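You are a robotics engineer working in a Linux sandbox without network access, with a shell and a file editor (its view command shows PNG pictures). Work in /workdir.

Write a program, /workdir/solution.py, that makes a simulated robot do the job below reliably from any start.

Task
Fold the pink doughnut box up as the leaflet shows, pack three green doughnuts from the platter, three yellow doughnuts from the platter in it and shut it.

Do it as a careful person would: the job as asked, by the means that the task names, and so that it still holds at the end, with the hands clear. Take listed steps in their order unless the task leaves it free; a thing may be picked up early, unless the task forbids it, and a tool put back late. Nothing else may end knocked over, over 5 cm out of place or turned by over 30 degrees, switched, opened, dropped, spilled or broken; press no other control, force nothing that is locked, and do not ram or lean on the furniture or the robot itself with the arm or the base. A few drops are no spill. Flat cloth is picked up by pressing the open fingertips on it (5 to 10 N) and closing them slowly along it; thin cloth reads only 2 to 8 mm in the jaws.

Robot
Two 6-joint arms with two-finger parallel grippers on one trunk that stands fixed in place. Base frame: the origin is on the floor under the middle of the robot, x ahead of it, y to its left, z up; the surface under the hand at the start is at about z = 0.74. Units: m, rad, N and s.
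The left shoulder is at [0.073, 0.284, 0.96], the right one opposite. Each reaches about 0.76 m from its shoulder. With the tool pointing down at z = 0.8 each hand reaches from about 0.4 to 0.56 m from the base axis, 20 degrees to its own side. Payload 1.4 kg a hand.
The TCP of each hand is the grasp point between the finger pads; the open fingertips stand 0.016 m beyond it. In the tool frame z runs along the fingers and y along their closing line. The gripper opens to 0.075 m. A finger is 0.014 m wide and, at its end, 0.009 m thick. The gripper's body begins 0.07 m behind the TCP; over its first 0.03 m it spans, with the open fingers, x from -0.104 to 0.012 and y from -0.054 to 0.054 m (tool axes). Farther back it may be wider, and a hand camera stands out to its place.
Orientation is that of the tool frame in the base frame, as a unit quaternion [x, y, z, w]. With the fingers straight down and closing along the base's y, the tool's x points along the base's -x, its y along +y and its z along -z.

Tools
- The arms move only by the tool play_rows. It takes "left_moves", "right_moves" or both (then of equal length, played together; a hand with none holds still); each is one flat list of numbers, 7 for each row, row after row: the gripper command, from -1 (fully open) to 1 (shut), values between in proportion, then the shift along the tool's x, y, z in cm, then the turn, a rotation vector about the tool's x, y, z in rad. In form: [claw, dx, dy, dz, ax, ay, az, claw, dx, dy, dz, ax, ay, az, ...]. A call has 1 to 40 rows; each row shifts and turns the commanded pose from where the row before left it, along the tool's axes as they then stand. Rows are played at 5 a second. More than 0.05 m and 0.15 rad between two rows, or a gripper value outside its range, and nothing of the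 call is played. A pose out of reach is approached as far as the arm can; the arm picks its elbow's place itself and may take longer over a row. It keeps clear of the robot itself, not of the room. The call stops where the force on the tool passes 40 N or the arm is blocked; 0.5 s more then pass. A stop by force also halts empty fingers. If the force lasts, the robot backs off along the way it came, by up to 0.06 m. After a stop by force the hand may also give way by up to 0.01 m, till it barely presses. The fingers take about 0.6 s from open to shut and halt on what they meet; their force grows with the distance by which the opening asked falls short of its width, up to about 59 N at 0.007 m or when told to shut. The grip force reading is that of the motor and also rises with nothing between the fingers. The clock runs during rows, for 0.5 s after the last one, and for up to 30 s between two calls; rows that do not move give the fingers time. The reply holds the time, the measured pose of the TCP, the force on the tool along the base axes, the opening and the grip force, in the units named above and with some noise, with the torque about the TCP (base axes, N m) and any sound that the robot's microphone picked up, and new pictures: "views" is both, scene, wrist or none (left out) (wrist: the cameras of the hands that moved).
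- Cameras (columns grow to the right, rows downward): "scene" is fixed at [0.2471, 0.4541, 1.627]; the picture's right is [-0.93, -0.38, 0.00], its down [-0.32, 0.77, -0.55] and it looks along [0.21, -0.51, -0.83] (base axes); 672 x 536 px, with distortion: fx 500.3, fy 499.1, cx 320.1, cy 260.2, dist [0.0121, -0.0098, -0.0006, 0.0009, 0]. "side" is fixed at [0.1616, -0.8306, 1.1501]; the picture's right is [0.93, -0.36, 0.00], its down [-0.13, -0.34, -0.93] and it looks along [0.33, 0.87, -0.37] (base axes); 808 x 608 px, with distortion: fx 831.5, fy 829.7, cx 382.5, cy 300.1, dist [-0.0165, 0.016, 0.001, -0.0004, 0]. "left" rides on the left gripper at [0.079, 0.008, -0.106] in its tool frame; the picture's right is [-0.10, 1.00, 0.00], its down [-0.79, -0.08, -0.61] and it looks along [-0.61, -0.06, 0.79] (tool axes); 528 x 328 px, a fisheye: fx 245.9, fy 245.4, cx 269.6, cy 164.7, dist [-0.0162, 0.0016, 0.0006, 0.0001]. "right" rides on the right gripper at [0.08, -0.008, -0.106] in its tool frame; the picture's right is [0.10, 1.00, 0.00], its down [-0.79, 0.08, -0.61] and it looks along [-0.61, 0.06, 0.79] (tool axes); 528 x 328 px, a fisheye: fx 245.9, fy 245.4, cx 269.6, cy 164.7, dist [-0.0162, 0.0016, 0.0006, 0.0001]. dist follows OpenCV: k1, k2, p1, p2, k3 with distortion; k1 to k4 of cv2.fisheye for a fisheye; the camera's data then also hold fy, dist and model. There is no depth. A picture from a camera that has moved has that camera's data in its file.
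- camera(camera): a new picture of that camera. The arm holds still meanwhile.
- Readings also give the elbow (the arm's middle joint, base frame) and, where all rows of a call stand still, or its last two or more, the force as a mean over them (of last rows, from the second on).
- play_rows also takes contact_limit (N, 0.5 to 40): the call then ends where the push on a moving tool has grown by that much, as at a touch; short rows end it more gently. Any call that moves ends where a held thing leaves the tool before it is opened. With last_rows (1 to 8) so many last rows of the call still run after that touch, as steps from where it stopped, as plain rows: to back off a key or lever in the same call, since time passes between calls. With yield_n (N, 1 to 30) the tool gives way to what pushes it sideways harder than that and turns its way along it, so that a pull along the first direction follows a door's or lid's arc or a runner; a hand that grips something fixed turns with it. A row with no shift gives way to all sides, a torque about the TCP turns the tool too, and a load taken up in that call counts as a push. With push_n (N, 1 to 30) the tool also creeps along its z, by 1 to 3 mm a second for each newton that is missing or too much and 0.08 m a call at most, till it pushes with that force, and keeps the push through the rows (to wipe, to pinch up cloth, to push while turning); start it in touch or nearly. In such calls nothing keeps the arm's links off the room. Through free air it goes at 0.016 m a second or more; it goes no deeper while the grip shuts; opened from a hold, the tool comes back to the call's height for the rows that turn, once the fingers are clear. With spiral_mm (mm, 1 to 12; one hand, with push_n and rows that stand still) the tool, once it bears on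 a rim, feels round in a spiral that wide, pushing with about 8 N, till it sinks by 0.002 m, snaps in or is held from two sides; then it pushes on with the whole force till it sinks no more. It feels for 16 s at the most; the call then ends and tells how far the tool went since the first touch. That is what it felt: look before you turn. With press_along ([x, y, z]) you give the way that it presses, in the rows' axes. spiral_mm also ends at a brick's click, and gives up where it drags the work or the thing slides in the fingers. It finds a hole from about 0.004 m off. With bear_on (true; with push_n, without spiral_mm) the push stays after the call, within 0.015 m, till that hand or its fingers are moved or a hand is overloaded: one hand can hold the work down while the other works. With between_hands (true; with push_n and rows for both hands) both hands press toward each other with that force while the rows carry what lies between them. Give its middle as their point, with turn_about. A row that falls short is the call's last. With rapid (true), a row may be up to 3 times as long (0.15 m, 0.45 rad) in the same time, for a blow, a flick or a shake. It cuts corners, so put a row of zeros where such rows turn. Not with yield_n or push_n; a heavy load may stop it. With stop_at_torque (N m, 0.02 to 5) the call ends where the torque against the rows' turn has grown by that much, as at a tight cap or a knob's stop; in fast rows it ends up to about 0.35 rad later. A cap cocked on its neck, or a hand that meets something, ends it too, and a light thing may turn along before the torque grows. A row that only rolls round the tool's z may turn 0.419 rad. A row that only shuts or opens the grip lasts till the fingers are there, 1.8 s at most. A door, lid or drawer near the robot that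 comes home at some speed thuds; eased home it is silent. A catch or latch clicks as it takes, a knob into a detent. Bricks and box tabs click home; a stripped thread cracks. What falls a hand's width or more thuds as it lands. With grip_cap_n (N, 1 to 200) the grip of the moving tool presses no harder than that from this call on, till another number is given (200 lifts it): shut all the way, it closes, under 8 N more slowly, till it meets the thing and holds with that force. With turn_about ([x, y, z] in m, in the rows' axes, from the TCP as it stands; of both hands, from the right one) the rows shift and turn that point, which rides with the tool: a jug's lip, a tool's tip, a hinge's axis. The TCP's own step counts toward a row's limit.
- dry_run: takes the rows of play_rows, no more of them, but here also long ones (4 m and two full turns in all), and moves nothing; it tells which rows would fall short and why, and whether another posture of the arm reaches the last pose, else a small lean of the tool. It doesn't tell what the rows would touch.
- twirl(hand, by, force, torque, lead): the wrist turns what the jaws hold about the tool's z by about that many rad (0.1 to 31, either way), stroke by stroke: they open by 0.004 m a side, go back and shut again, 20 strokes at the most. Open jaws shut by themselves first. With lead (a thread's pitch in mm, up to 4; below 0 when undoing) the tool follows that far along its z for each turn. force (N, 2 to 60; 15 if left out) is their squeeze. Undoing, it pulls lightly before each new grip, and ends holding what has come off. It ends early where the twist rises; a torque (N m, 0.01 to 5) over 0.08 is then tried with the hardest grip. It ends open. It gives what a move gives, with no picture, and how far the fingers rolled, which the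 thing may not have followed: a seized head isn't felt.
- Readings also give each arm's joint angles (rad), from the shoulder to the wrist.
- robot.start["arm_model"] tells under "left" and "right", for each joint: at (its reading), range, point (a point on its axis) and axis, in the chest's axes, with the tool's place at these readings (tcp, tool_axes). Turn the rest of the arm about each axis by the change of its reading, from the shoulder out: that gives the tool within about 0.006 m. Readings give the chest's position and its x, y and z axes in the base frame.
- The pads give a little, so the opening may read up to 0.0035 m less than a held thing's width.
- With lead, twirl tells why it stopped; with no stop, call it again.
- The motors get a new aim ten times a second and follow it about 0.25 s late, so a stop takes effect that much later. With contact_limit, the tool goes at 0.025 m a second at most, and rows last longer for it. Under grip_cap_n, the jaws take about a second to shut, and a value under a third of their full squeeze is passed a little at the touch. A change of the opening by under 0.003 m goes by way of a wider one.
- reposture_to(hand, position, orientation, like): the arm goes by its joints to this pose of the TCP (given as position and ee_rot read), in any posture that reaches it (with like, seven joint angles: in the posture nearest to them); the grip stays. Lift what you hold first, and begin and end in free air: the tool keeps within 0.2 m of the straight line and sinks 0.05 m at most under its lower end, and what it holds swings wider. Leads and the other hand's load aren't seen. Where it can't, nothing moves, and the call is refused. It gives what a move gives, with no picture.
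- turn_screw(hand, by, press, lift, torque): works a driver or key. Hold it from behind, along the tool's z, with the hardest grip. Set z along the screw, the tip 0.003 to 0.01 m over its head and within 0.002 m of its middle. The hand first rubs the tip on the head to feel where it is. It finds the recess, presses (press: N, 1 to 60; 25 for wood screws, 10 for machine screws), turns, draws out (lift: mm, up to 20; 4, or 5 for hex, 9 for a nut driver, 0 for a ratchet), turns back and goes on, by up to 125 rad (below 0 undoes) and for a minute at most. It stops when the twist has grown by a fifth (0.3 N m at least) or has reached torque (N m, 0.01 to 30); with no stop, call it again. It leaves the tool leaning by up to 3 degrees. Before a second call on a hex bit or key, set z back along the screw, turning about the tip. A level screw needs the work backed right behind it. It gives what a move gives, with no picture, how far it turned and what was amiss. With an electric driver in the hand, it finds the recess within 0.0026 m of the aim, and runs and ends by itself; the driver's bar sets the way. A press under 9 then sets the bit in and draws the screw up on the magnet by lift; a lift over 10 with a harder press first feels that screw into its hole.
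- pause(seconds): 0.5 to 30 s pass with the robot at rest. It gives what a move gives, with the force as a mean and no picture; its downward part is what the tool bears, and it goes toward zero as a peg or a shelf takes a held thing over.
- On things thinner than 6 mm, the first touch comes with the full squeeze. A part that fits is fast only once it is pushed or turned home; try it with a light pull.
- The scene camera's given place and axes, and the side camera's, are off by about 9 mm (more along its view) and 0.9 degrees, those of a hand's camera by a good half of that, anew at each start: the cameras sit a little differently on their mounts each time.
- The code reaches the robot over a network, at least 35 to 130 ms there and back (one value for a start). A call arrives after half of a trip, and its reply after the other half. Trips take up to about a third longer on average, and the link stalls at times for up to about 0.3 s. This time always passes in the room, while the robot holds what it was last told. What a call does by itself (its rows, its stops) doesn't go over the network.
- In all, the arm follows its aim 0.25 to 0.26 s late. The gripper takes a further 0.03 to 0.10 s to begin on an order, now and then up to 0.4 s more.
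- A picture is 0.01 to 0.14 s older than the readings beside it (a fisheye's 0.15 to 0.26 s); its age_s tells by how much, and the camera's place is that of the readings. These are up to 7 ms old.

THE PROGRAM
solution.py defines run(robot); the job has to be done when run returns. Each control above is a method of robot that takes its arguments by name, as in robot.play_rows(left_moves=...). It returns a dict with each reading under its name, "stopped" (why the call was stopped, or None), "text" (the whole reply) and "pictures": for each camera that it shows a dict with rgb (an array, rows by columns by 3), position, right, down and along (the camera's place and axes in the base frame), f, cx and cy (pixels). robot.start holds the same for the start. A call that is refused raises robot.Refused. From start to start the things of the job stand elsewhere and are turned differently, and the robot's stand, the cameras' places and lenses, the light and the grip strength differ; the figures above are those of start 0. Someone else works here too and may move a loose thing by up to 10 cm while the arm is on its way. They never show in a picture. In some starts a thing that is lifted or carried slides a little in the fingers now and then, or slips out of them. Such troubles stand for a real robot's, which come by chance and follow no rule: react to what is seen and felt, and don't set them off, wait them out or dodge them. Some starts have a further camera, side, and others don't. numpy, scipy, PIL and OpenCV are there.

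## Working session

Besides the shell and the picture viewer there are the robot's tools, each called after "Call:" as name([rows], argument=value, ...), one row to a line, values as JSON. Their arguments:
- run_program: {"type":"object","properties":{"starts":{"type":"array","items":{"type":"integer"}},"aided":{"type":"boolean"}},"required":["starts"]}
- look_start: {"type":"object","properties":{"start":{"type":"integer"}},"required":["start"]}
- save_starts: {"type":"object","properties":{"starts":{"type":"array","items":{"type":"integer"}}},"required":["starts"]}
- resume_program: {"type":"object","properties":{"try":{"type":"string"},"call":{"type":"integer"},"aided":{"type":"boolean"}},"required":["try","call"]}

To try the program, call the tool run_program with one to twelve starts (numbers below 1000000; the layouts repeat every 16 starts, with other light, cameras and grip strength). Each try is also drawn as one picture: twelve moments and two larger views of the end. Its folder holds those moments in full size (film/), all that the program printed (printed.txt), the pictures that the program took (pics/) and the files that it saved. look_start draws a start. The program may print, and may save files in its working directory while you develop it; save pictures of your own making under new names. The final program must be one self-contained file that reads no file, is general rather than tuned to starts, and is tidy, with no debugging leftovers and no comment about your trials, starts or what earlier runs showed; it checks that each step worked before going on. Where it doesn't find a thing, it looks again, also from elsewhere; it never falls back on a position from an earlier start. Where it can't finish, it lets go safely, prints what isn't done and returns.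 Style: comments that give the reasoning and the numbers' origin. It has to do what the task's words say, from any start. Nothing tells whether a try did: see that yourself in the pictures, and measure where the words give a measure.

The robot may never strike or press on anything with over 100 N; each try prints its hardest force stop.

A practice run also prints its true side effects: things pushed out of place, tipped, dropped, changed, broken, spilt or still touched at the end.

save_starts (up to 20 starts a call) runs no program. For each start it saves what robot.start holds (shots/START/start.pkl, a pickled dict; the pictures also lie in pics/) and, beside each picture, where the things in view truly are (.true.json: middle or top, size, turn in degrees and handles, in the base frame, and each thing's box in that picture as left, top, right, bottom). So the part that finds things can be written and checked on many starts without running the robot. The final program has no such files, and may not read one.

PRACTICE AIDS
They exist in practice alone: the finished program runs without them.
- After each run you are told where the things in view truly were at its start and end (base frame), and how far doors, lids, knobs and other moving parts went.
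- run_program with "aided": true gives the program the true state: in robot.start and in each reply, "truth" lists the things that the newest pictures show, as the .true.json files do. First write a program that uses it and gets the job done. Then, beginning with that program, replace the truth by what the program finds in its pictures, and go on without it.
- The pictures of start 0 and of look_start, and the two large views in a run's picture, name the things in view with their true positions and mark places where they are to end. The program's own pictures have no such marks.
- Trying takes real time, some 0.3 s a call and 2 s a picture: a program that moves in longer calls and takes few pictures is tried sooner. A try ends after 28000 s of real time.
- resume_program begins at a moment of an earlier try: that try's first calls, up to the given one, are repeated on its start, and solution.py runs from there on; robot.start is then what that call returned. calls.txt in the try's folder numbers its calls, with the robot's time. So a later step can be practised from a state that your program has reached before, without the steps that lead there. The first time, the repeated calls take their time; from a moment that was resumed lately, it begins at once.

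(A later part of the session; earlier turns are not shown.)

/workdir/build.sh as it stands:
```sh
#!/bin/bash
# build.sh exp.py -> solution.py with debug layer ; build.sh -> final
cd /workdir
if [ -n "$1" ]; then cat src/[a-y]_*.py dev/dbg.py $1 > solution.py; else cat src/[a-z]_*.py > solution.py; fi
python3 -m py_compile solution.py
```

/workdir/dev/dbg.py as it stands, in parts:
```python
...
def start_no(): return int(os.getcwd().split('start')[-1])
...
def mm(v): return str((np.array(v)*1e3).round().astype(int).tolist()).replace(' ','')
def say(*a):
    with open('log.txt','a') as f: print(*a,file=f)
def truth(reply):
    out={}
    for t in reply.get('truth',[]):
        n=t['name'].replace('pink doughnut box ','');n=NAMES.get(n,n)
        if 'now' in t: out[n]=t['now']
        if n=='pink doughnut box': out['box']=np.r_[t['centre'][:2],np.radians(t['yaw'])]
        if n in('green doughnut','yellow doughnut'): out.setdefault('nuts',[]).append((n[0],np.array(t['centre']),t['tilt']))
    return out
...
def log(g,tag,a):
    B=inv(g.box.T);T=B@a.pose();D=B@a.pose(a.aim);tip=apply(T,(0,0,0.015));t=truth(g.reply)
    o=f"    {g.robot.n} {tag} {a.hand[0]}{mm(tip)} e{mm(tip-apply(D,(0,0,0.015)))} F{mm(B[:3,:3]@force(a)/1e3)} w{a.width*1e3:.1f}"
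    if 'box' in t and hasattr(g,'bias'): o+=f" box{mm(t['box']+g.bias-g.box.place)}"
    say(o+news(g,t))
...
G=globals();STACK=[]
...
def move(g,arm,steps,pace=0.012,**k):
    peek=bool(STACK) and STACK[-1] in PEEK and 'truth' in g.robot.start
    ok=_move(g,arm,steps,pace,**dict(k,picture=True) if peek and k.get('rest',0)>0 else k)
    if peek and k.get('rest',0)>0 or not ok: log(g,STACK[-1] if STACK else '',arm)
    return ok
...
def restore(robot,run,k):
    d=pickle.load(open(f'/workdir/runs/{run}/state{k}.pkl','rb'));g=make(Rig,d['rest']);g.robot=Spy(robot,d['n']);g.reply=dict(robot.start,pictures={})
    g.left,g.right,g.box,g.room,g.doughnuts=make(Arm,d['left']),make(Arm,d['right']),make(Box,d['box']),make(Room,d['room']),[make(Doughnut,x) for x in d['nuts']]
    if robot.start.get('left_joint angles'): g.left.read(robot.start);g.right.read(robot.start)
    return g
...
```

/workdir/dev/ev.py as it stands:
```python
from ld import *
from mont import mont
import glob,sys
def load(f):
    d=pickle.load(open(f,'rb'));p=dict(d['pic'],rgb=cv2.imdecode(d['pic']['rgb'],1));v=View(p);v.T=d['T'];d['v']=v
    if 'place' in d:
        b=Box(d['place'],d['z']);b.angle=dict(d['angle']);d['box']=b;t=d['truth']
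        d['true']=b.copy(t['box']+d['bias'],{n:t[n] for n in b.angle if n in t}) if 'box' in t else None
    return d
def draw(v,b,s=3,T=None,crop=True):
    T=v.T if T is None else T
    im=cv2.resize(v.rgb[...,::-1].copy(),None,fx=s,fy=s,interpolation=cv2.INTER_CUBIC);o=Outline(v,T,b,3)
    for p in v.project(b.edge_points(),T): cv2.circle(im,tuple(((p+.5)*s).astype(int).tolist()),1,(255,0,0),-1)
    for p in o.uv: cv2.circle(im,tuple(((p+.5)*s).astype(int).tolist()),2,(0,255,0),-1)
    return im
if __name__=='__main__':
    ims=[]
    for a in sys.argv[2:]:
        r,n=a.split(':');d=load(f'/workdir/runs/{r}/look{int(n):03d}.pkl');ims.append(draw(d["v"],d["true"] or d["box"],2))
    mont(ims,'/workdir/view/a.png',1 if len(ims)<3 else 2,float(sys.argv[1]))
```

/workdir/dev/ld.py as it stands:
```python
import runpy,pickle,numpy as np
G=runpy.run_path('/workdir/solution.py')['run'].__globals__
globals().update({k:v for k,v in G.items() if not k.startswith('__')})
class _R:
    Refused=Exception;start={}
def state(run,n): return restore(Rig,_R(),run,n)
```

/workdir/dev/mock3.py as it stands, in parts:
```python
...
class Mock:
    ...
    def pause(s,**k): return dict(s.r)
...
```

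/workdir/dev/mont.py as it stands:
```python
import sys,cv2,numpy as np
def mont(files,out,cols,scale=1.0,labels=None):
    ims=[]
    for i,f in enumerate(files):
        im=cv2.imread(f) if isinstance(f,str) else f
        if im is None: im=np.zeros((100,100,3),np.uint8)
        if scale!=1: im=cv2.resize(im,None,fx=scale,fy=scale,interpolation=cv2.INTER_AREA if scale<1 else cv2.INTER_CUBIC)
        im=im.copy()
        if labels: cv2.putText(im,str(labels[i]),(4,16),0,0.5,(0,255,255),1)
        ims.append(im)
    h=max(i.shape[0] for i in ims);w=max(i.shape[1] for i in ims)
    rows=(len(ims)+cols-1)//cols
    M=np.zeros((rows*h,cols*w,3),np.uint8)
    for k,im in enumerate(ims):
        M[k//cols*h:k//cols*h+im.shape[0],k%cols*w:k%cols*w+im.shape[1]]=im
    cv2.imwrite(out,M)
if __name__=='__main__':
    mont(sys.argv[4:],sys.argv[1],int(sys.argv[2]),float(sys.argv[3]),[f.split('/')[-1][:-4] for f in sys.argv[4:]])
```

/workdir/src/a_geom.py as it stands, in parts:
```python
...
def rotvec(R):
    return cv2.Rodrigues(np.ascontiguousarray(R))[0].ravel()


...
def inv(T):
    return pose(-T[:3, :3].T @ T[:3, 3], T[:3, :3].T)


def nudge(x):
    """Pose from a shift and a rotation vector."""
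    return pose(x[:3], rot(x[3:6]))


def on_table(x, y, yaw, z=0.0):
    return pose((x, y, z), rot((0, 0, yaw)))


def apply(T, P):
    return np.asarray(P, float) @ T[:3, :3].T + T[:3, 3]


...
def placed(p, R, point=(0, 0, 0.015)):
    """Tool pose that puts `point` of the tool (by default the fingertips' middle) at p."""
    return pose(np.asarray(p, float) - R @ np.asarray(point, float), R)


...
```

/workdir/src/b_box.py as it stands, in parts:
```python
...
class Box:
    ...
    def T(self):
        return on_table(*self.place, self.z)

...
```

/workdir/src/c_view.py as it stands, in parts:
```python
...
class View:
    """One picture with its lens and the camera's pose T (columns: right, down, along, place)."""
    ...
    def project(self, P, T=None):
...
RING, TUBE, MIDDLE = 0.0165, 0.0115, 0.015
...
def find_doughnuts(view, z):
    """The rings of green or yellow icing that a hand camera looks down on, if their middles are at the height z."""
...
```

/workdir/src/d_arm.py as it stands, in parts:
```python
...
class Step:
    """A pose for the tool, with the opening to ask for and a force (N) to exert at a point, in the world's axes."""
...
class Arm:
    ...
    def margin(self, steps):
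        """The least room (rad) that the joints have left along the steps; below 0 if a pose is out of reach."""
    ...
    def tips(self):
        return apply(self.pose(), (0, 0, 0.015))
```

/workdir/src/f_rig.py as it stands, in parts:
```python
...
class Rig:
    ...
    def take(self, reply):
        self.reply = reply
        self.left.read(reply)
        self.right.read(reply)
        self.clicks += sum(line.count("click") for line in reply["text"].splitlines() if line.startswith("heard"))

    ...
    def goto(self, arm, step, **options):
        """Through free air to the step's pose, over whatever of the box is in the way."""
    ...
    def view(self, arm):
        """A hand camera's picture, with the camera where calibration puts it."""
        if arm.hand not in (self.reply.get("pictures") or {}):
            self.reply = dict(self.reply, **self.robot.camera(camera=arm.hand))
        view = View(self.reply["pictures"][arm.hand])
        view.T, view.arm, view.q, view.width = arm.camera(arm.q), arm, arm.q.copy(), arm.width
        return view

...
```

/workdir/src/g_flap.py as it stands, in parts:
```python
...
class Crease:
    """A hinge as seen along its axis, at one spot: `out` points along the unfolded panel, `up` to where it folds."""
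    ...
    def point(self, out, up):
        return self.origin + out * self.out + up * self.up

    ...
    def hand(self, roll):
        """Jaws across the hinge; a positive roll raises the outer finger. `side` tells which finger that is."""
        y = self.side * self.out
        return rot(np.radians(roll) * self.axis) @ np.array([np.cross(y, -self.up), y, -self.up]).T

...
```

View /workdir/view/a.png

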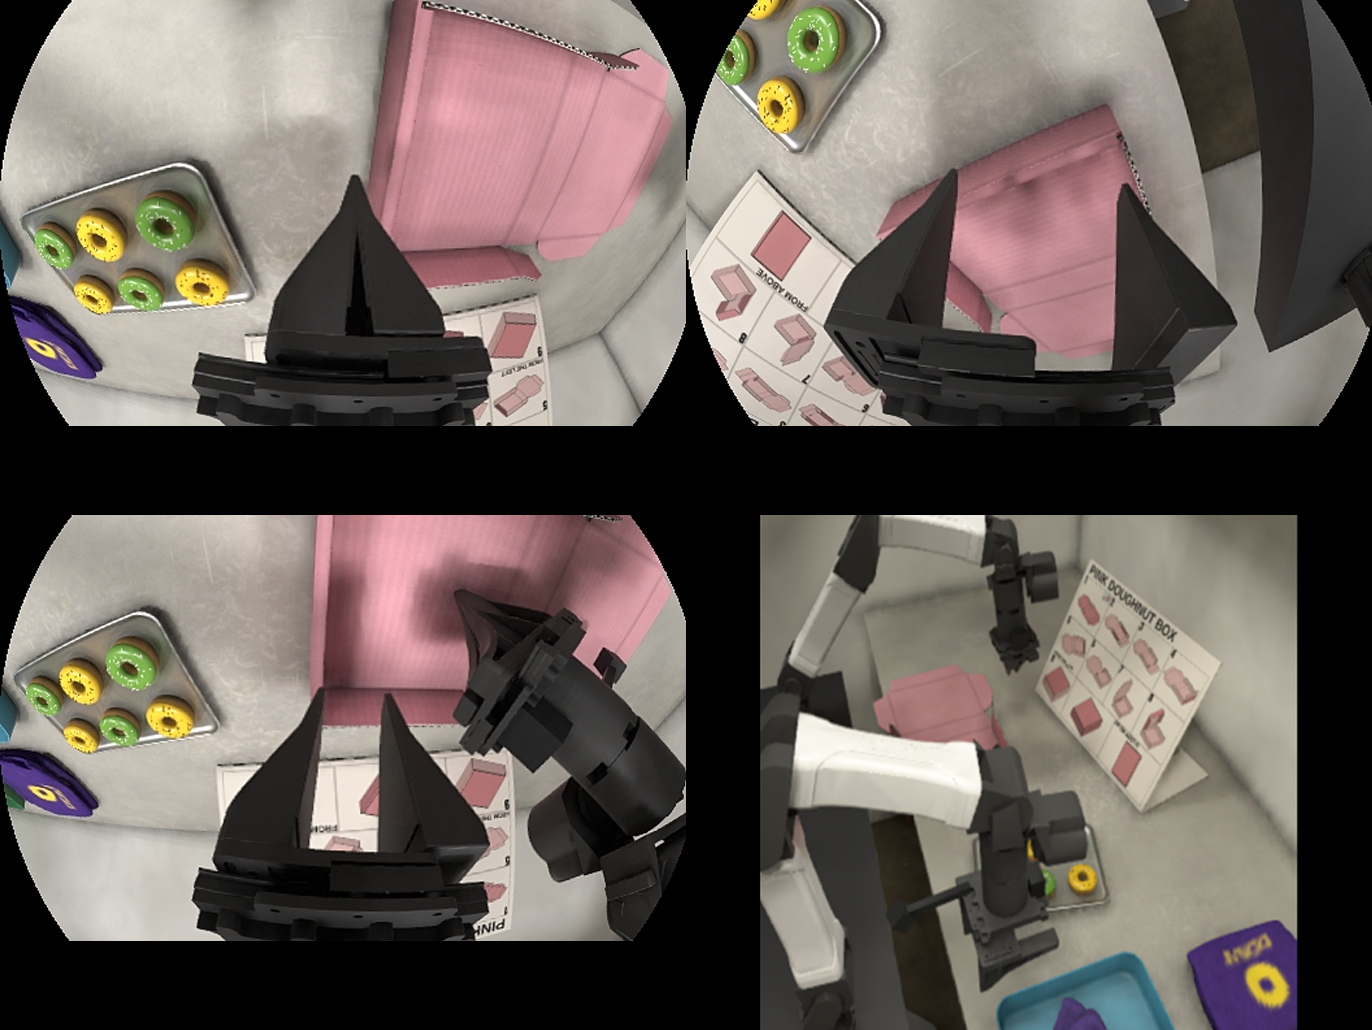

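```bash
cd /workdir/dev; python3 - <<'E'
from ev import *
for f in('108/look122','108/look123','108/look109','110/look087','110/look075','98/look108','98/look109'):
    try: d=load(f'/workdir/runs/078_start{f}.pkl')
    except Exception as e: print(f,e);continue
    N=View(dict(d['pic'],rgb=d['v'].rgb)).T;D=inv(N)@d['T'];print(f,mm(N[:3,3]),N[:3,2].round(2),mm(D[:3,3]),np.degrees(rotvec(D[:3,:3])).round(1),d['pic'].get('age_s'))
    v=d['v'];n=find_doughnuts(v,d['z']+MIDDLE);t=d['truth'].get('nuts',[])
    if t: print('   ',[mm(min((x.place-p for _,p,_ in t),key=np.linalg.norm)[:2]) for x in n],mm(d['bias']))
E
```

```text
108/look122 [291,61,978] [ 0.58  0.2  -0.79] [19,-10,7] [-3.4  0.8  0.8] 0.249
    ['[-31,9]', '[-33,12]', '[55,24]', '[-33,10]', '[53,30]', '[43,32]'] [-3,9,40]
108/look123 [283,9,985] [ 0.24  0.55 -0.8 ] [19,5,16] [-3.7 -1.9 -0.9] 0.25
    ['[13,17]', '[18,23]', '[11,21]'] [-3,9,40]
108/look109 [261,-93,924] [ 0.69  0.31 -0.66] [13,-7,7] [-3.3  0.8  0.2] 0.253
    ['[7,16]', '[0,12]', '[-10,18]', '[2,14]'] [-3,9,40]
110/look087 [290,76,963] [ 0.59  0.21 -0.78] [3,-3,5] [-1.  -1.5 -1.7] 0.22
    ['[3,-6]', '[2,-3]', '[2,-4]', '[1,-2]', '[2,-4]', '[-2,-1]'] [4,-8,-11]
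110/look075 [260,-76,929] [ 0.72  0.32 -0.61] [2,-2,1] [-1.  -1.6 -1.7] 0.197
    ['[1,-5]', '[0,-3]', '[0,-4]', '[-2,-4]', '[-10,-2]'] [4,-8,-11]
98/look108 [289,68,965] [ 0.6   0.15 -0.78] [21,0,0] [-0.9  3.1  2.5] 0.188
    ['[-26,-13]', '[46,26]', '[-31,-10]', '[47,26]'] [-3,11,40]
98/look109 [280,14,980] [ 0.28  0.52 -0.81] [21,7,11] [-3.6  1.1  1.4] 0.175
    [] [-3,11,40]
```

```bash
cd /workdir/dev; python3 - <<'E'
from ev import *
from scipy.optimize import least_squares
d=load('/workdir/runs/078_start108/look122.pkl');v=d['v'];t=d['truth'];M=on_table(*(t['box']+d['bias']))@inv(on_table(*t['box']))
P=apply(M,np.array([(0.421,-0.053),(0.435,-0.13),(0.448,-0.207),(0.498,-0.04),(0.511,-0.116),(0.525,-0.193)])@np.eye(2,3)+[0,0,0.762])
uv=np.array([(165,218),(99,236),(52,245),(203,283),(139,294),(93,297)])/1.3
b=d['true'];P=np.r_[P,apply(b.T,[(-0.109,-0.078,0.05),(-0.109,0.079,0.05),(0.109,0.079,0.05)])];uv=np.r_[uv,np.array([(424,5),(612,67),(520,281)])/1.3]
r=least_squares(lambda x:(v.project(P,v.T@nudge(x))-uv).ravel(),np.zeros(6));T=v.T@nudge(r.x);print(r.fun.round(1),mm(T[:3,3]-v.T[:3,3]),np.degrees(rotvec(T[:3,:3]@v.T[:3,:3].T)))
print(v.T@inv(d['mount']));print(T@inv(d['mount']))
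import json
for n in(153,158): j=json.load(open(f'/workdir/runs/078_start108/pics/{n}_right.json'));print({k:j[k] for k in j if k in('position','along','right','age_s')})
E
```

```text
[ 0.2  3.1  0.8 -0.6  1.1 -0.4 -1.7  2.2  0.2 -1.9 -1.  -1.3  0.4 -0.8 -0.8  0.5  0.8 -1.3] [-11,-14,-13] [-3.863  3.027  0.727]
[[-1.    -0.011  0.025  0.366]
 [-0.006  0.981  0.192  0.11 ]
 [-0.027  0.192 -0.981  0.871]
 [ 0.     0.     0.     1.   ]]
[[-0.999 -0.015 -0.029  0.35 ]
 [-0.019  0.992  0.126  0.09 ]
 [ 0.027  0.126 -0.992  0.851]
 [ 0.     0.     0.     1.   ]]
{'position': [0.2687, 0.1003, 0.9698], 'right': [-0.1176, 0.9922, 0.042], 'along': [0.7279, 0.1149, -0.6759], 'age_s': 0.241}
{'position': [0.2914, 0.0607, 0.9781], 'right': [-0.1094, 0.9793, 0.1704], 'along': [0.5823, 0.2021, -0.7875], 'age_s': 0.249}
```

```bash
cd /workdir; cat > exp/y.py <<'E'
def run(robot):
    s=robot.start
    if start_no()==108:
        g=restore(robot,'078_start108',3);G['RIG']=g;a=g.right
        for k in range(3):
            v=g.view(a);n=find_doughnuts(v,g.box.z+MIDDLE);t=truth(g.reply).get('nuts',[])
            say(a.q,mm(a.tips()),[mm(min((x.place-p for _,p,_ in t),key=np.linalg.norm)[:2]) for x in n])
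            g.take(g.robot.pause(seconds=1))
        say(a.range.T,a.fitted,s['text'][:600])
    else:
        g=restore(robot,'078_start110',4);G['RIG']=g;a=g.left;c=Crease(g.box,'far side',0,1)
        for side in(1,-1):
            c=Crease(g.box,'far side',0,side);st=lambda ask,up=0:Step(placed(c.point(0,c.length-0.022+up),c.hand(0)),ask)
            if a.margin([st(0)])<0: continue
            g.goto(a,st(0.04,0.06));g.move(a,[st(0.04)],picture=True);log(g,'down',a)
            g.move(a,[st(0)],rest=3,picture=True);log(g,'shut',a);say(a.squeeze)
            g.move(a,[st(0.04)],rest=3);g.move(a,[st(0)],rest=8,picture=True,grip_cap_n=25);log(g,'cap',a);say(a.squeeze)
            g.move(a,[st(0.04),st(0.04,0.06)],grip_cap_n=200)
E
./build.sh exp/y.py
```

```text
(no output)
```

Call:
resume_program(try="078_start108", call=122, aided=true)

```text
start 108: the program ran to its end; ended at 421 s after 6 calls; force stops 1, the hardest at 40 N; side effects: none; picture: runs/079_start108/film.png
truly, at the start (base frame, m): pink doughnut box middle [0.399, 0.234, 0.741], turned -7.0 degrees; green doughnut middle [0.421, -0.053, 0.755], turned 114.0 degrees; pink doughnut box inside top [0.399, 0.236, 0.743], turned -7.0 degrees; green doughnut middle [0.448, -0.207, 0.755], turned -170.0 degrees; green doughnut middle [0.511, -0.116, 0.755], turned 43.0 degrees; yellow doughnut middle [0.525, -0.193, 0.755], turned -99.0 degrees; yellow doughnut middle [0.435, -0.13, 0.755], turned -28.0 degrees; yellow doughnut middle [0.498, -0.04, 0.755], turned -175.0 degrees; pink doughnut box left front ear middle [0.254, 0.143, 0.741], turned to -0.0 degrees (shut 90.0, open 0.0); pink doughnut box wall top middle [0.383, 0.101, 0.741], turned to -0.0 degrees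 (shut 90.0, open 0.0); pink doughnut box front wall middle [0.386, 0.129, 0.741], turned to -0.0 degrees (shut 90.0, open 0.0); pink doughnut box inner wall middle [0.38, 0.074, 0.741], turned to -0.0 degrees (shut 90.0, open 0.0); pink doughnut box left side middle [0.266, 0.25, 0.741], turned to 0.0 degrees (shut 90.0, open 0.0); purple t-shirt middle [0.375, -0.473, 0.77]; washing basket middle [0.37, -0.465, 0.762], turned -90.0 degrees; pink doughnut box right front ear middle [0.519, 0.112, 0.741], turned to -0.0 degrees (shut 90.0, open 0.0)
truly, at the end (base frame, m): pink doughnut box middle [0.409, 0.23, 0.741], turned -6.0 degrees; green doughnut middle [0.421, -0.053, 0.755], turned 114.0 degrees; pink doughnut box inside top [0.409, 0.232, 0.743], turned -6.0 degrees; green doughnut middle [0.448, -0.207, 0.755], turned -170.0 degrees; green doughnut middle [0.511, -0.116, 0.755], turned 43.0 degrees; yellow doughnut middle [0.525, -0.193, 0.755], turned -99.0 degrees; yellow doughnut middle [0.435, -0.13, 0.755], turned -28.0 degrees; yellow doughnut middle [0.498, -0.04, 0.755], turned -175.0 degrees; pink doughnut box wall top middle [0.395, 0.097, 0.742], turned to -0.2 degrees (shut 90.0, open 0.0); pink doughnut box inner wall middle [0.392, 0.07, 0.742], turned to 0.3 degrees (shut 90.0, open 0.0); pink doughnut box front wall middle [0.398, 0.125, 0.742], turned to 0.0 degrees (shut 90.0, open 0.0); pink doughnut box left front ear middle [0.265, 0.137, 0.742], turned to 0.2 degrees (shut 90.0, open 0.0); pink doughnut box left side middle [0.276, 0.244, 0.742], turned to 0.1 degrees (shut 90.0, open 0.0); pink doughnut box right front ear middle [0.531, 0.11, 0.742], turned to 0.2 degrees (shut 90.0, open 0.0); pink doughnut box left lid wing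 middle [0.307, 0.452, 0.742], turned to 0.1 degrees (shut 90.0, open 0.0); pink doughnut box right side middle [0.542, 0.217, 0.742], turned to 0.0 degrees (shut 90.0, open 0.0)
truly, parts that move: pink doughnut box left front ear turns from 90 (shut) to 0 (open) degrees: -0 at the start, -0 to 0.2 on the way, 0.2 at the end; pink doughnut box wall top turns from 90 (shut) to 0 (open) degrees: -0 at the start, -0.2 to -0 on the way, -0.2 at the end; pink doughnut box front wall turns from 90 (shut) to 0 (open) degrees: -0 at the start, -0.1 to 0.2 on the way, 0 at the end; pink doughnut box inner wall turns from 90 (shut) to 0 (open) degrees: -0 at the start, -0 to 0.3 on the way, 0.3 at the end; pink doughnut box left side turns from 90 (shut) to 0 (open) degrees: 0 at the start, 0 to 0.2 on the way, 0.1 at the end; pink doughnut box right front ear turns from 90 (shut) to 0 (open) degrees: -0 at the start, -0 to 0.3 on the way, 0.2 at the end; pink doughnut box left back ear turns from 90 (shut) to 0 (open) degrees: 0 at the start, 0 to 0.4 on the way, 0.4 at the end; pink doughnut box back wall turns from 90 (shut) to 0 (open) degrees: -0 at the start, -0 to 0.1 on the way, 0.1 at the end
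```

Call:
resume_program(try="078_start110", call=90, aided=true)

```text
start 110: the program ran to its end; ended at 361 s after 12 calls; force stops 0; side effects: none; picture: runs/080_start110/film.png
truly, at the start (base frame, m): pink doughnut box middle [0.449, 0.243, 0.741], turned -5.0 degrees; green doughnut middle [0.445, -0.131, 0.755], turned -69.0 degrees; pink doughnut box inside top [0.449, 0.245, 0.743], turned -5.0 degrees; green doughnut middle [0.385, -0.039, 0.755], turned 78.0 degrees; green doughnut middle [0.537, -0.07, 0.755], turned 2.0 degrees; yellow doughnut middle [0.522, -0.147, 0.755], turned 73.0 degrees; yellow doughnut middle [0.369, -0.115, 0.755], turned 149.0 degrees; yellow doughnut middle [0.461, -0.055, 0.755], turned -140.0 degrees; pink doughnut box left side middle [0.316, 0.255, 0.741], turned to 0.0 degrees (shut 90.0, open 0.0); pink doughnut box left front ear middle [0.307, 0.148, 0.741], turned to -0.0 degrees (shut 90.0, open 0.0); platter middle [0.453, -0.093, 0.746], turned -102.0 degrees; pink doughnut box front wall middle [0.44, 0.138, 0.741], turned to -0.0 degrees (shut 90.0, open 0.0); pink doughnut box wall top middle [0.437, 0.11, 0.741], turned to -0.0 degrees (shut 90.0, open 0.0); pink doughnut box inner wall middle [0.435, 0.083, 0.741], turned to -0.0 degrees (shut 90.0, open 0.0); pink doughnut box left back ear middle [0.326, 0.361, 0.741], turned to 0.0 degrees (shut 90.0, open 0.0); pink doughnut box back wall middle [0.459, 0.349, 0.741], turned to -0.0 degrees (shut 90.0, open 0.0)
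truly, at the end (base frame, m): pink doughnut box middle [0.313, 0.361, 0.742], turned 10.0 degrees; green doughnut middle [0.445, -0.131, 0.755], turned -69.0 degrees; pink doughnut box inside top [0.313, 0.363, 0.744], turned 10.0 degrees; green doughnut middle [0.385, -0.039, 0.755], turned 78.0 degrees; green doughnut middle [0.537, -0.071, 0.755], turned 2.0 degrees; yellow doughnut middle [0.522, -0.147, 0.755], turned 73.0 degrees; yellow doughnut middle [0.369, -0.115, 0.755], turned 149.0 degrees; yellow doughnut middle [0.461, -0.055, 0.755], turned -140.0 degrees; pink doughnut box right front ear middle [0.461, 0.278, 0.755], turned to -5.1 degrees (shut 90.0, open 0.0); pink doughnut box inner wall middle [0.341, 0.202, 0.743], turned to 0.3 degrees (shut 90.0, open 0.0); pink doughnut box wall top middle [0.336, 0.229, 0.743], turned to 1.1 degrees (shut 90.0, open 0.0); pink doughnut box right side middle [0.441, 0.383, 0.757], turned to 33.4 degrees (shut 90.0, open 0.0); pink doughnut box front wall middle [0.332, 0.256, 0.742], turned to 0.0 degrees (shut 90.0, open 0.0); box leaflet middle [0.753, 0.181, 0.873], turned -79.0 degrees; pink doughnut box left front ear middle [0.246, 0.256, 0.767], turned to 63.4 degrees (shut 90.0, open 0.0); purple t-shirt middle [0.425, -0.473, 0.77]
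truly, parts that move: pink doughnut box left side turns from 90 (shut) to 0 (open) degrees: 0 at the start, 0 to 148.8 on the way, 86.7 at the end; pink doughnut box left front ear turns from 90 (shut) to 0 (open) degrees: -0 at the start, -30.7 to 111.4 on the way, 63.4 at the end; pink doughnut box front wall turns from 90 (shut) to 0 (open) degrees: -0 at the start, -0.3 to 0.9 on the way, 0 at the end; pink doughnut box wall top turns from 90 (shut) to 0 (open) degrees: -0 at the start, -0 to 1.1 on the way, 1.1 at the end; pink doughnut box inner wall turns from 90 (shut) to 0 (open) degrees: -0 at the start, -0 to 0.3 on the way, 0.3 at the end; pink doughnut box left back ear turns from 90 (shut) to 0 (open) degrees: 0 at the start, -31.2 to 0.1 on the way, -14.3 at the end; pink doughnut box back wall turns from 90 (shut) to 0 (open) degrees: -0 at the start, -0.6 to 0.1 on the way, -0.2 at the end; pink doughnut box left lid wing turns from 90 (shut) to 0 (open) degrees: 0 at the start, 0 to 0.1 on the way, 0.1 at the end
```

```bash
cd /workdir; cat runs/079*/log.txt runs/080*/log.txt | cut -c1-250
```

```text
[0.792 1.037 0.73  1.285 1.428 0.782] [362,111,851] ['[28,18]', '[24,18]', '[30,20]', '[25,22]', '[25,18]', '[31,20]']
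[0.792 1.037 0.721 1.286 1.428 0.782] [363,112,854] ['[17,14]', '[12,18]', '[10,13]', '[7,18]', '[12,15]', '[14,18]']
[0.792 1.038 0.721 1.286 1.428 0.782] [363,112,853] ['[16,14]', '[12,18]', '[10,13]', '[6,18]', '[11,15]', '[13,19]']
[[-2.583 -1.536  0.035 -1.536  0.035 -2.059]
 [ 3.019  2.059  3.054  1.536  3.107  2.059]] [ 0.039 -0.022  0.021 -0.081  0.022  0.048  0.     0.001  0.001  0.004  0.005  0.     0.     0.002  0.001 -0.005 -0.004 -0.004] clock: 414.4
left_position: [0.2762, 0.4668, 0.9882]
left_ee_rot: [0.009, 1.0, 0.009, 0.001]
left_contact_force: [1.9, -0.2, -0.8]
left_mean force: [0.29, -0.41, -0.85]
left_ft_torque: [-0.02, -0.04, -0.03]
left_grip_width: 0.0751
left_grasp_force: 0.1
left_joint angles: [-0.56, 0.127, 0.0, 1.656, 1.346, 1.585, -0.578]
left_elbow: [0.1062, 0.3299, 1.2212]
right_position: [0.3651, 0.0864, 0.8695]
right_ee_rot: [-0.008, 0.996, 0.083, -0.019]
right_contact_force: [-5.7, -4.4, -0.4]
right_mean force: [-1.28, -1.27, -1.05]
right_ft_torque: [0.03, 0.0, -0.02]
right_grip_width: 0.0002
right_grasp_for
    92 down l[132,3,1] e[23,3,-27] F[-1,3,-6] w39.9 box[-57,152,147] ffe=-5 iw=0 wt=1 fw=0 fs=33 nfe=63
    93 shut l[133,2,1] e[24,2,-28] F[0,3,-6] w0.0 box[-57,152,147]
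39.2
    95 cap l[133,1,1] e[24,1,-28] F[0,3,-6] w0.1 box[-57,152,147]
18.6
    98 down l[132,5,1] e[23,5,-27] F[-1,0,-5] w40.1 box[-57,152,147]
    99 shut l[133,5,1] e[24,5,-28] F[-1,0,-6] w0.0 box[-57,152,147]
38.8
    101 cap l[133,5,0] e[24,5,-28] F[-1,0,-6] w0.2 box[-57,152,147]
30.2
```

```bash
cd /workdir && ls && wc -l src/*.py dev/dbg.py && cat build.sh && cat exp/x.py
```

```text
__pycache__
build.sh
dev
exp
pics
runs
shots
solution.py
src
start0
view
  107 src/a_geom.py
  122 src/b_box.py
  279 src/c_view.py
  181 src/d_arm.py
   49 src/e_room.py
  215 src/f_rig.py
  226 src/g_flap.py
  274 src/h_tray.py
  123 src/i_pack.py
  143 src/j_job.py
   17 src/z_run.py
  131 dev/dbg.py
 1867 total
#!/bin/bash
# build.sh exp.py -> solution.py with debug layer ; build.sh -> final
cd /workdir
if [ -n "$1" ]; then cat src/[a-y]_*.py dev/dbg.py $1 > solution.py; else cat src/[a-z]_*.py > solution.py; fi
python3 -m py_compile solution.py
PEEK={'roll','shut'}
def run(robot): drive(robot)
```

```bash
cd /workdir && cat src/a_geom.py src/b_box.py
```

```text
import cv2
import numpy as np
from scipy.ndimage import map_coordinates
from scipy.spatial.transform import Rotation

TABLE = 0.74  # height of the table top, as given; refined when the arms are calibrated
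UP = np.array([0.0, 0.0, 1.0])


class Failed(Exception):
    """A step could not be done; the text says which."""


    """Things are not as a stroke was planned for, so it has to be planned anew."""


def until(done, attempt, tries, what):
    """Call attempt(number of the try) till done() holds."""
    for k in range(tries):
        if done():
            return
        try:
            attempt(k)
        except Again:
            pass
    if not done():
        raise Failed(what)


# ----------------------------------------------------------------------------- geometry

def sin(degrees):
    return np.sin(np.radians(degrees))


def cos(degrees):
    return np.cos(np.radians(degrees))


def rot(v):
    return cv2.Rodrigues(np.asarray(v, float))[0]


def rotvec(R):
    return cv2.Rodrigues(np.ascontiguousarray(R))[0].ravel()


def pose(p=(0, 0, 0), R=np.eye(3)):
    T = np.eye(4)
    T[:3, :3], T[:3, 3] = R, p
    return T


def inv(T):
    return pose(-T[:3, :3].T @ T[:3, 3], T[:3, :3].T)


def nudge(x):
    """Pose from a shift and a rotation vector."""
    return pose(x[:3], rot(x[3:6]))


def on_table(x, y, yaw, z=0.0):
    return pose((x, y, z), rot((0, 0, yaw)))


def apply(T, P):
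    return np.asarray(P, float) @ T[:3, :3].T + T[:3, 3]


def unit(v):
    return v / (np.linalg.norm(v, axis=-1, keepdims=True) + 1e-12)


def turn_about(point, axis, angle):
    R = rot(np.asarray(axis) * angle)
    return pose(point - R @ point, R)


def blend(A, B, t):
    R = A[:3, :3] @ rot(t * rotvec(A[:3, :3].T @ B[:3, :3]))
    return pose(A[:3, 3] + t * (B[:3, 3] - A[:3, 3]), R)


def gap(A, B):
    """How far apart two poses are; a radian counts as the 0.1 m by which it moves the hand's body."""
    return np.linalg.norm(A[:3, 3] - B[:3, 3]) + 0.1 * np.linalg.norm(rotvec(A[:3, :3].T @ B[:3, :3]))


def hand_down(yaw=0.0, lean=0.0, towards=0.0):
    """Fingers down, turned by yaw, then pointing `lean` off the vertical to the heading `towards` (degrees).
    At yaw 0 the hand camera looks along +x and the jaws close along y."""
    yaw, lean, towards = np.radians([yaw, lean, towards])
    return rot(lean * np.array([np.sin(towards), -np.cos(towards), 0])) @ rot((0, 0, yaw)) @ np.diag([-1.0, 1, -1])


def placed(p, R, point=(0, 0, 0.015)):
    """Tool pose that puts `point` of the tool (by default the fingertips' middle) at p."""
    return pose(np.asarray(p, float) - R @ np.asarray(point, float), R)


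def jacobian(f, x, step=1e-5):
    r = f(x)
    return r, np.array([(f(x + step * e) - r) / step for e in np.eye(len(x))]).T


# ----------------------------------------------------------------------------- the box
# Box frame: origin on the table under the middle of the bottom, y towards the lid, x to the far side.
# All sizes were measured on pictures of the flat blank. The card is 3 mm thick and hinges at half of that.

CARD = 0.003


def mirrored(half):
    return half + [(-x, y) for x, y in half[::-1]]


def panel_table():
    """name: (parent, a point of the hinge, direction from the hinge out along the panel, outline)."""
    table = {
        "bottom": (None, (0, 0), (0, 1), mirrored([(0.109, -0.082), (0.109, 0.081)])),
        "front wall": ("bottom", (0, -0.082), (0, -1), mirrored([(0.108, -0.131), (0.108, -0.082)])),
        "wall top": ("front wall", (0, -0.131), (0, -1), mirrored([(0.106, -0.138), (0.107, -0.131)])),
        "inner wall": ("wall top", (0, -0.138), (0, -1), mirrored([(0.1032, -0.1832), (0.106, -0.138)])),
        "back wall": ("bottom", (0, 0.081), (0, 1), mirrored([(0.108, 0.081), (0.108, 0.131)])),
        "lid": ("back wall", (0, 0.131), (0, 1), mirrored([(0.104, 0.131), (0.104, 0.283)])),
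        "lid flap": ("lid", (0, 0.283), (0, 1), mirrored([(0.1003, 0.283), (0.0879, 0.3255)])),
    }
    ear = [(0.110, 0.079), (0.155, 0.079), (0.155, 0.1178), (0.1455, 0.1364), (0.110, 0.1364)]
    wing = [(0.104, 0.133), (0.1161, 0.1404), (0.127, 0.1515), (0.1367, 0.1657), (0.1453, 0.1833),
            (0.1453, 0.2622), (0.104, 0.2787)]
    side = [(0.109, -0.078), (0.1577, -0.078), (0.1577, 0.078), (0.109, 0.078)]
    for name, sx in (("far", 1), ("near", -1)):
        table[name + " side"] = ("bottom", (sx * 0.109, 0), (sx, 0), [(sx * x, y) for x, y in side[::sx]])
        table[name + " wing"] = ("lid", (sx * 0.104, 0.22), (sx, 0), [(sx * x, y) for x, y in wing[::sx]])
        for end, sy in (("front", -1), ("back", 1)):
            table[f"{name} {end} ear"] = (name + " side", (sx * 0.132, sy * 0.079), (0, sy),
                                          [(sx * x, sy * y) for x, y in ear[::sx * sy]])
    return table


class Panel:
    def __init__(self, parent, hinge, out, outline):
        self.parent = parent
        self.hinge = np.array([*hinge, CARD / 2])
        self.out = np.array([*out, 0.0])
        self.axis = np.cross(self.out, UP)  # a positive turn about it raises the panel
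        self.outline = np.array([(x, y, CARD / 2) for x, y in outline])  # anticlockwise
        self.normals = unit(np.cross(np.roll(self.outline, -1, 0) - self.outline, UP))
        self.length = ((self.outline - self.hinge) @ self.out).max()
        # Points for the edge search, every 6 mm, leaving out the corners.
        points, normals = [], []
        for a, b, n in zip(self.outline, np.roll(self.outline, -1, 0), self.normals):
            size = np.linalg.norm(b - a)
            count = int((size - 0.006) / 0.006)
            for k in range(count):
                points.append(a + (b - a) * (0.003 + (k + 0.5) / count * (size - 0.006)) / size)
                normals.append(n)
        self.points, self.point_normals = np.array(points), np.array(normals)

    def beyond(self, P):
        """How far points in the blank's plane lie outside the outline."""
        return (P @ self.normals.T - (self.outline * self.normals).sum(1)).max(-1)


PANELS = {name: Panel(*entry) for name, entry in panel_table().items()}
HINGES = [name for name in PANELS if name != "bottom"]
# Which of each panel's points lie on a cut edge rather than on a crease.
CUT = {name: np.all([other.beyond(p.points) > 0.0012 for key, other in PANELS.items()
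                     if key == p.parent or other.parent == name], axis=0) for name, p in PANELS.items()}


class Box:
    """What is known of the box: its place on the table and each crease's angle (degrees, 0 = flat)."""

    def __init__(self, place, z=TABLE):
        self.place = np.array(place, float)  # x, y, yaw
        self.z = z
        self.angle = dict.fromkeys(HINGES, 0.0)

    def copy(self, place=None, angles=()):
        twin = Box(self.place if place is None else place, self.z)
        twin.angle = {**self.angle, **dict(angles)}
        return twin

    @property
    def yaw(self):
        return np.degrees(self.place[2])

    @property
    def T(self):
        return on_table(*self.place, self.z)

    def frames(self):
        """For each panel the pose that carries its points from the flat blank to the world."""
        frames = {"bottom": self.T}
        for name in HINGES:
            p = PANELS[name]
            frames[name] = frames[p.parent] @ turn_about(p.hinge, p.axis, np.radians(self.angle[name]))
        return frames

    def motion(self, place):
        """What carries the box to that place."""
        return on_table(*place, self.z) @ inv(self.T)

    def edge_points(self):
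        frames = self.frames()
        return np.concatenate([apply(frames[name], p.points) for name, p in PANELS.items()])

    def clearance(self, P):
        """Distance of each point from the card."""
        frames, out = self.frames(), []
        for name, p in PANELS.items():
            local = apply(inv(frames[name]), P)
            out.append(np.hypot(np.maximum(p.beyond(local), 0), local[..., 2] - CARD / 2))
        return np.min(out, axis=0) - CARD / 2


def first_hit(frames, eye, rays):
    """Distance along each ray to the nearest panel, inf if there is none."""
    best = np.full(len(rays), np.inf)
    for name, p in PANELS.items():
        back = inv(frames[name])
        o, d = apply(back, eye), rays @ back[:3, :3].T
        t = (CARD / 2 - o[2]) / np.where(np.abs(d[:, 2]) < 1e-9, 1e-9, d[:, 2])
        hit = (p.beyond(o + t[:, None] * d) < 0.0005) & (t > 0) & (t < best)
        best[hit] = t[hit]
    return best
```

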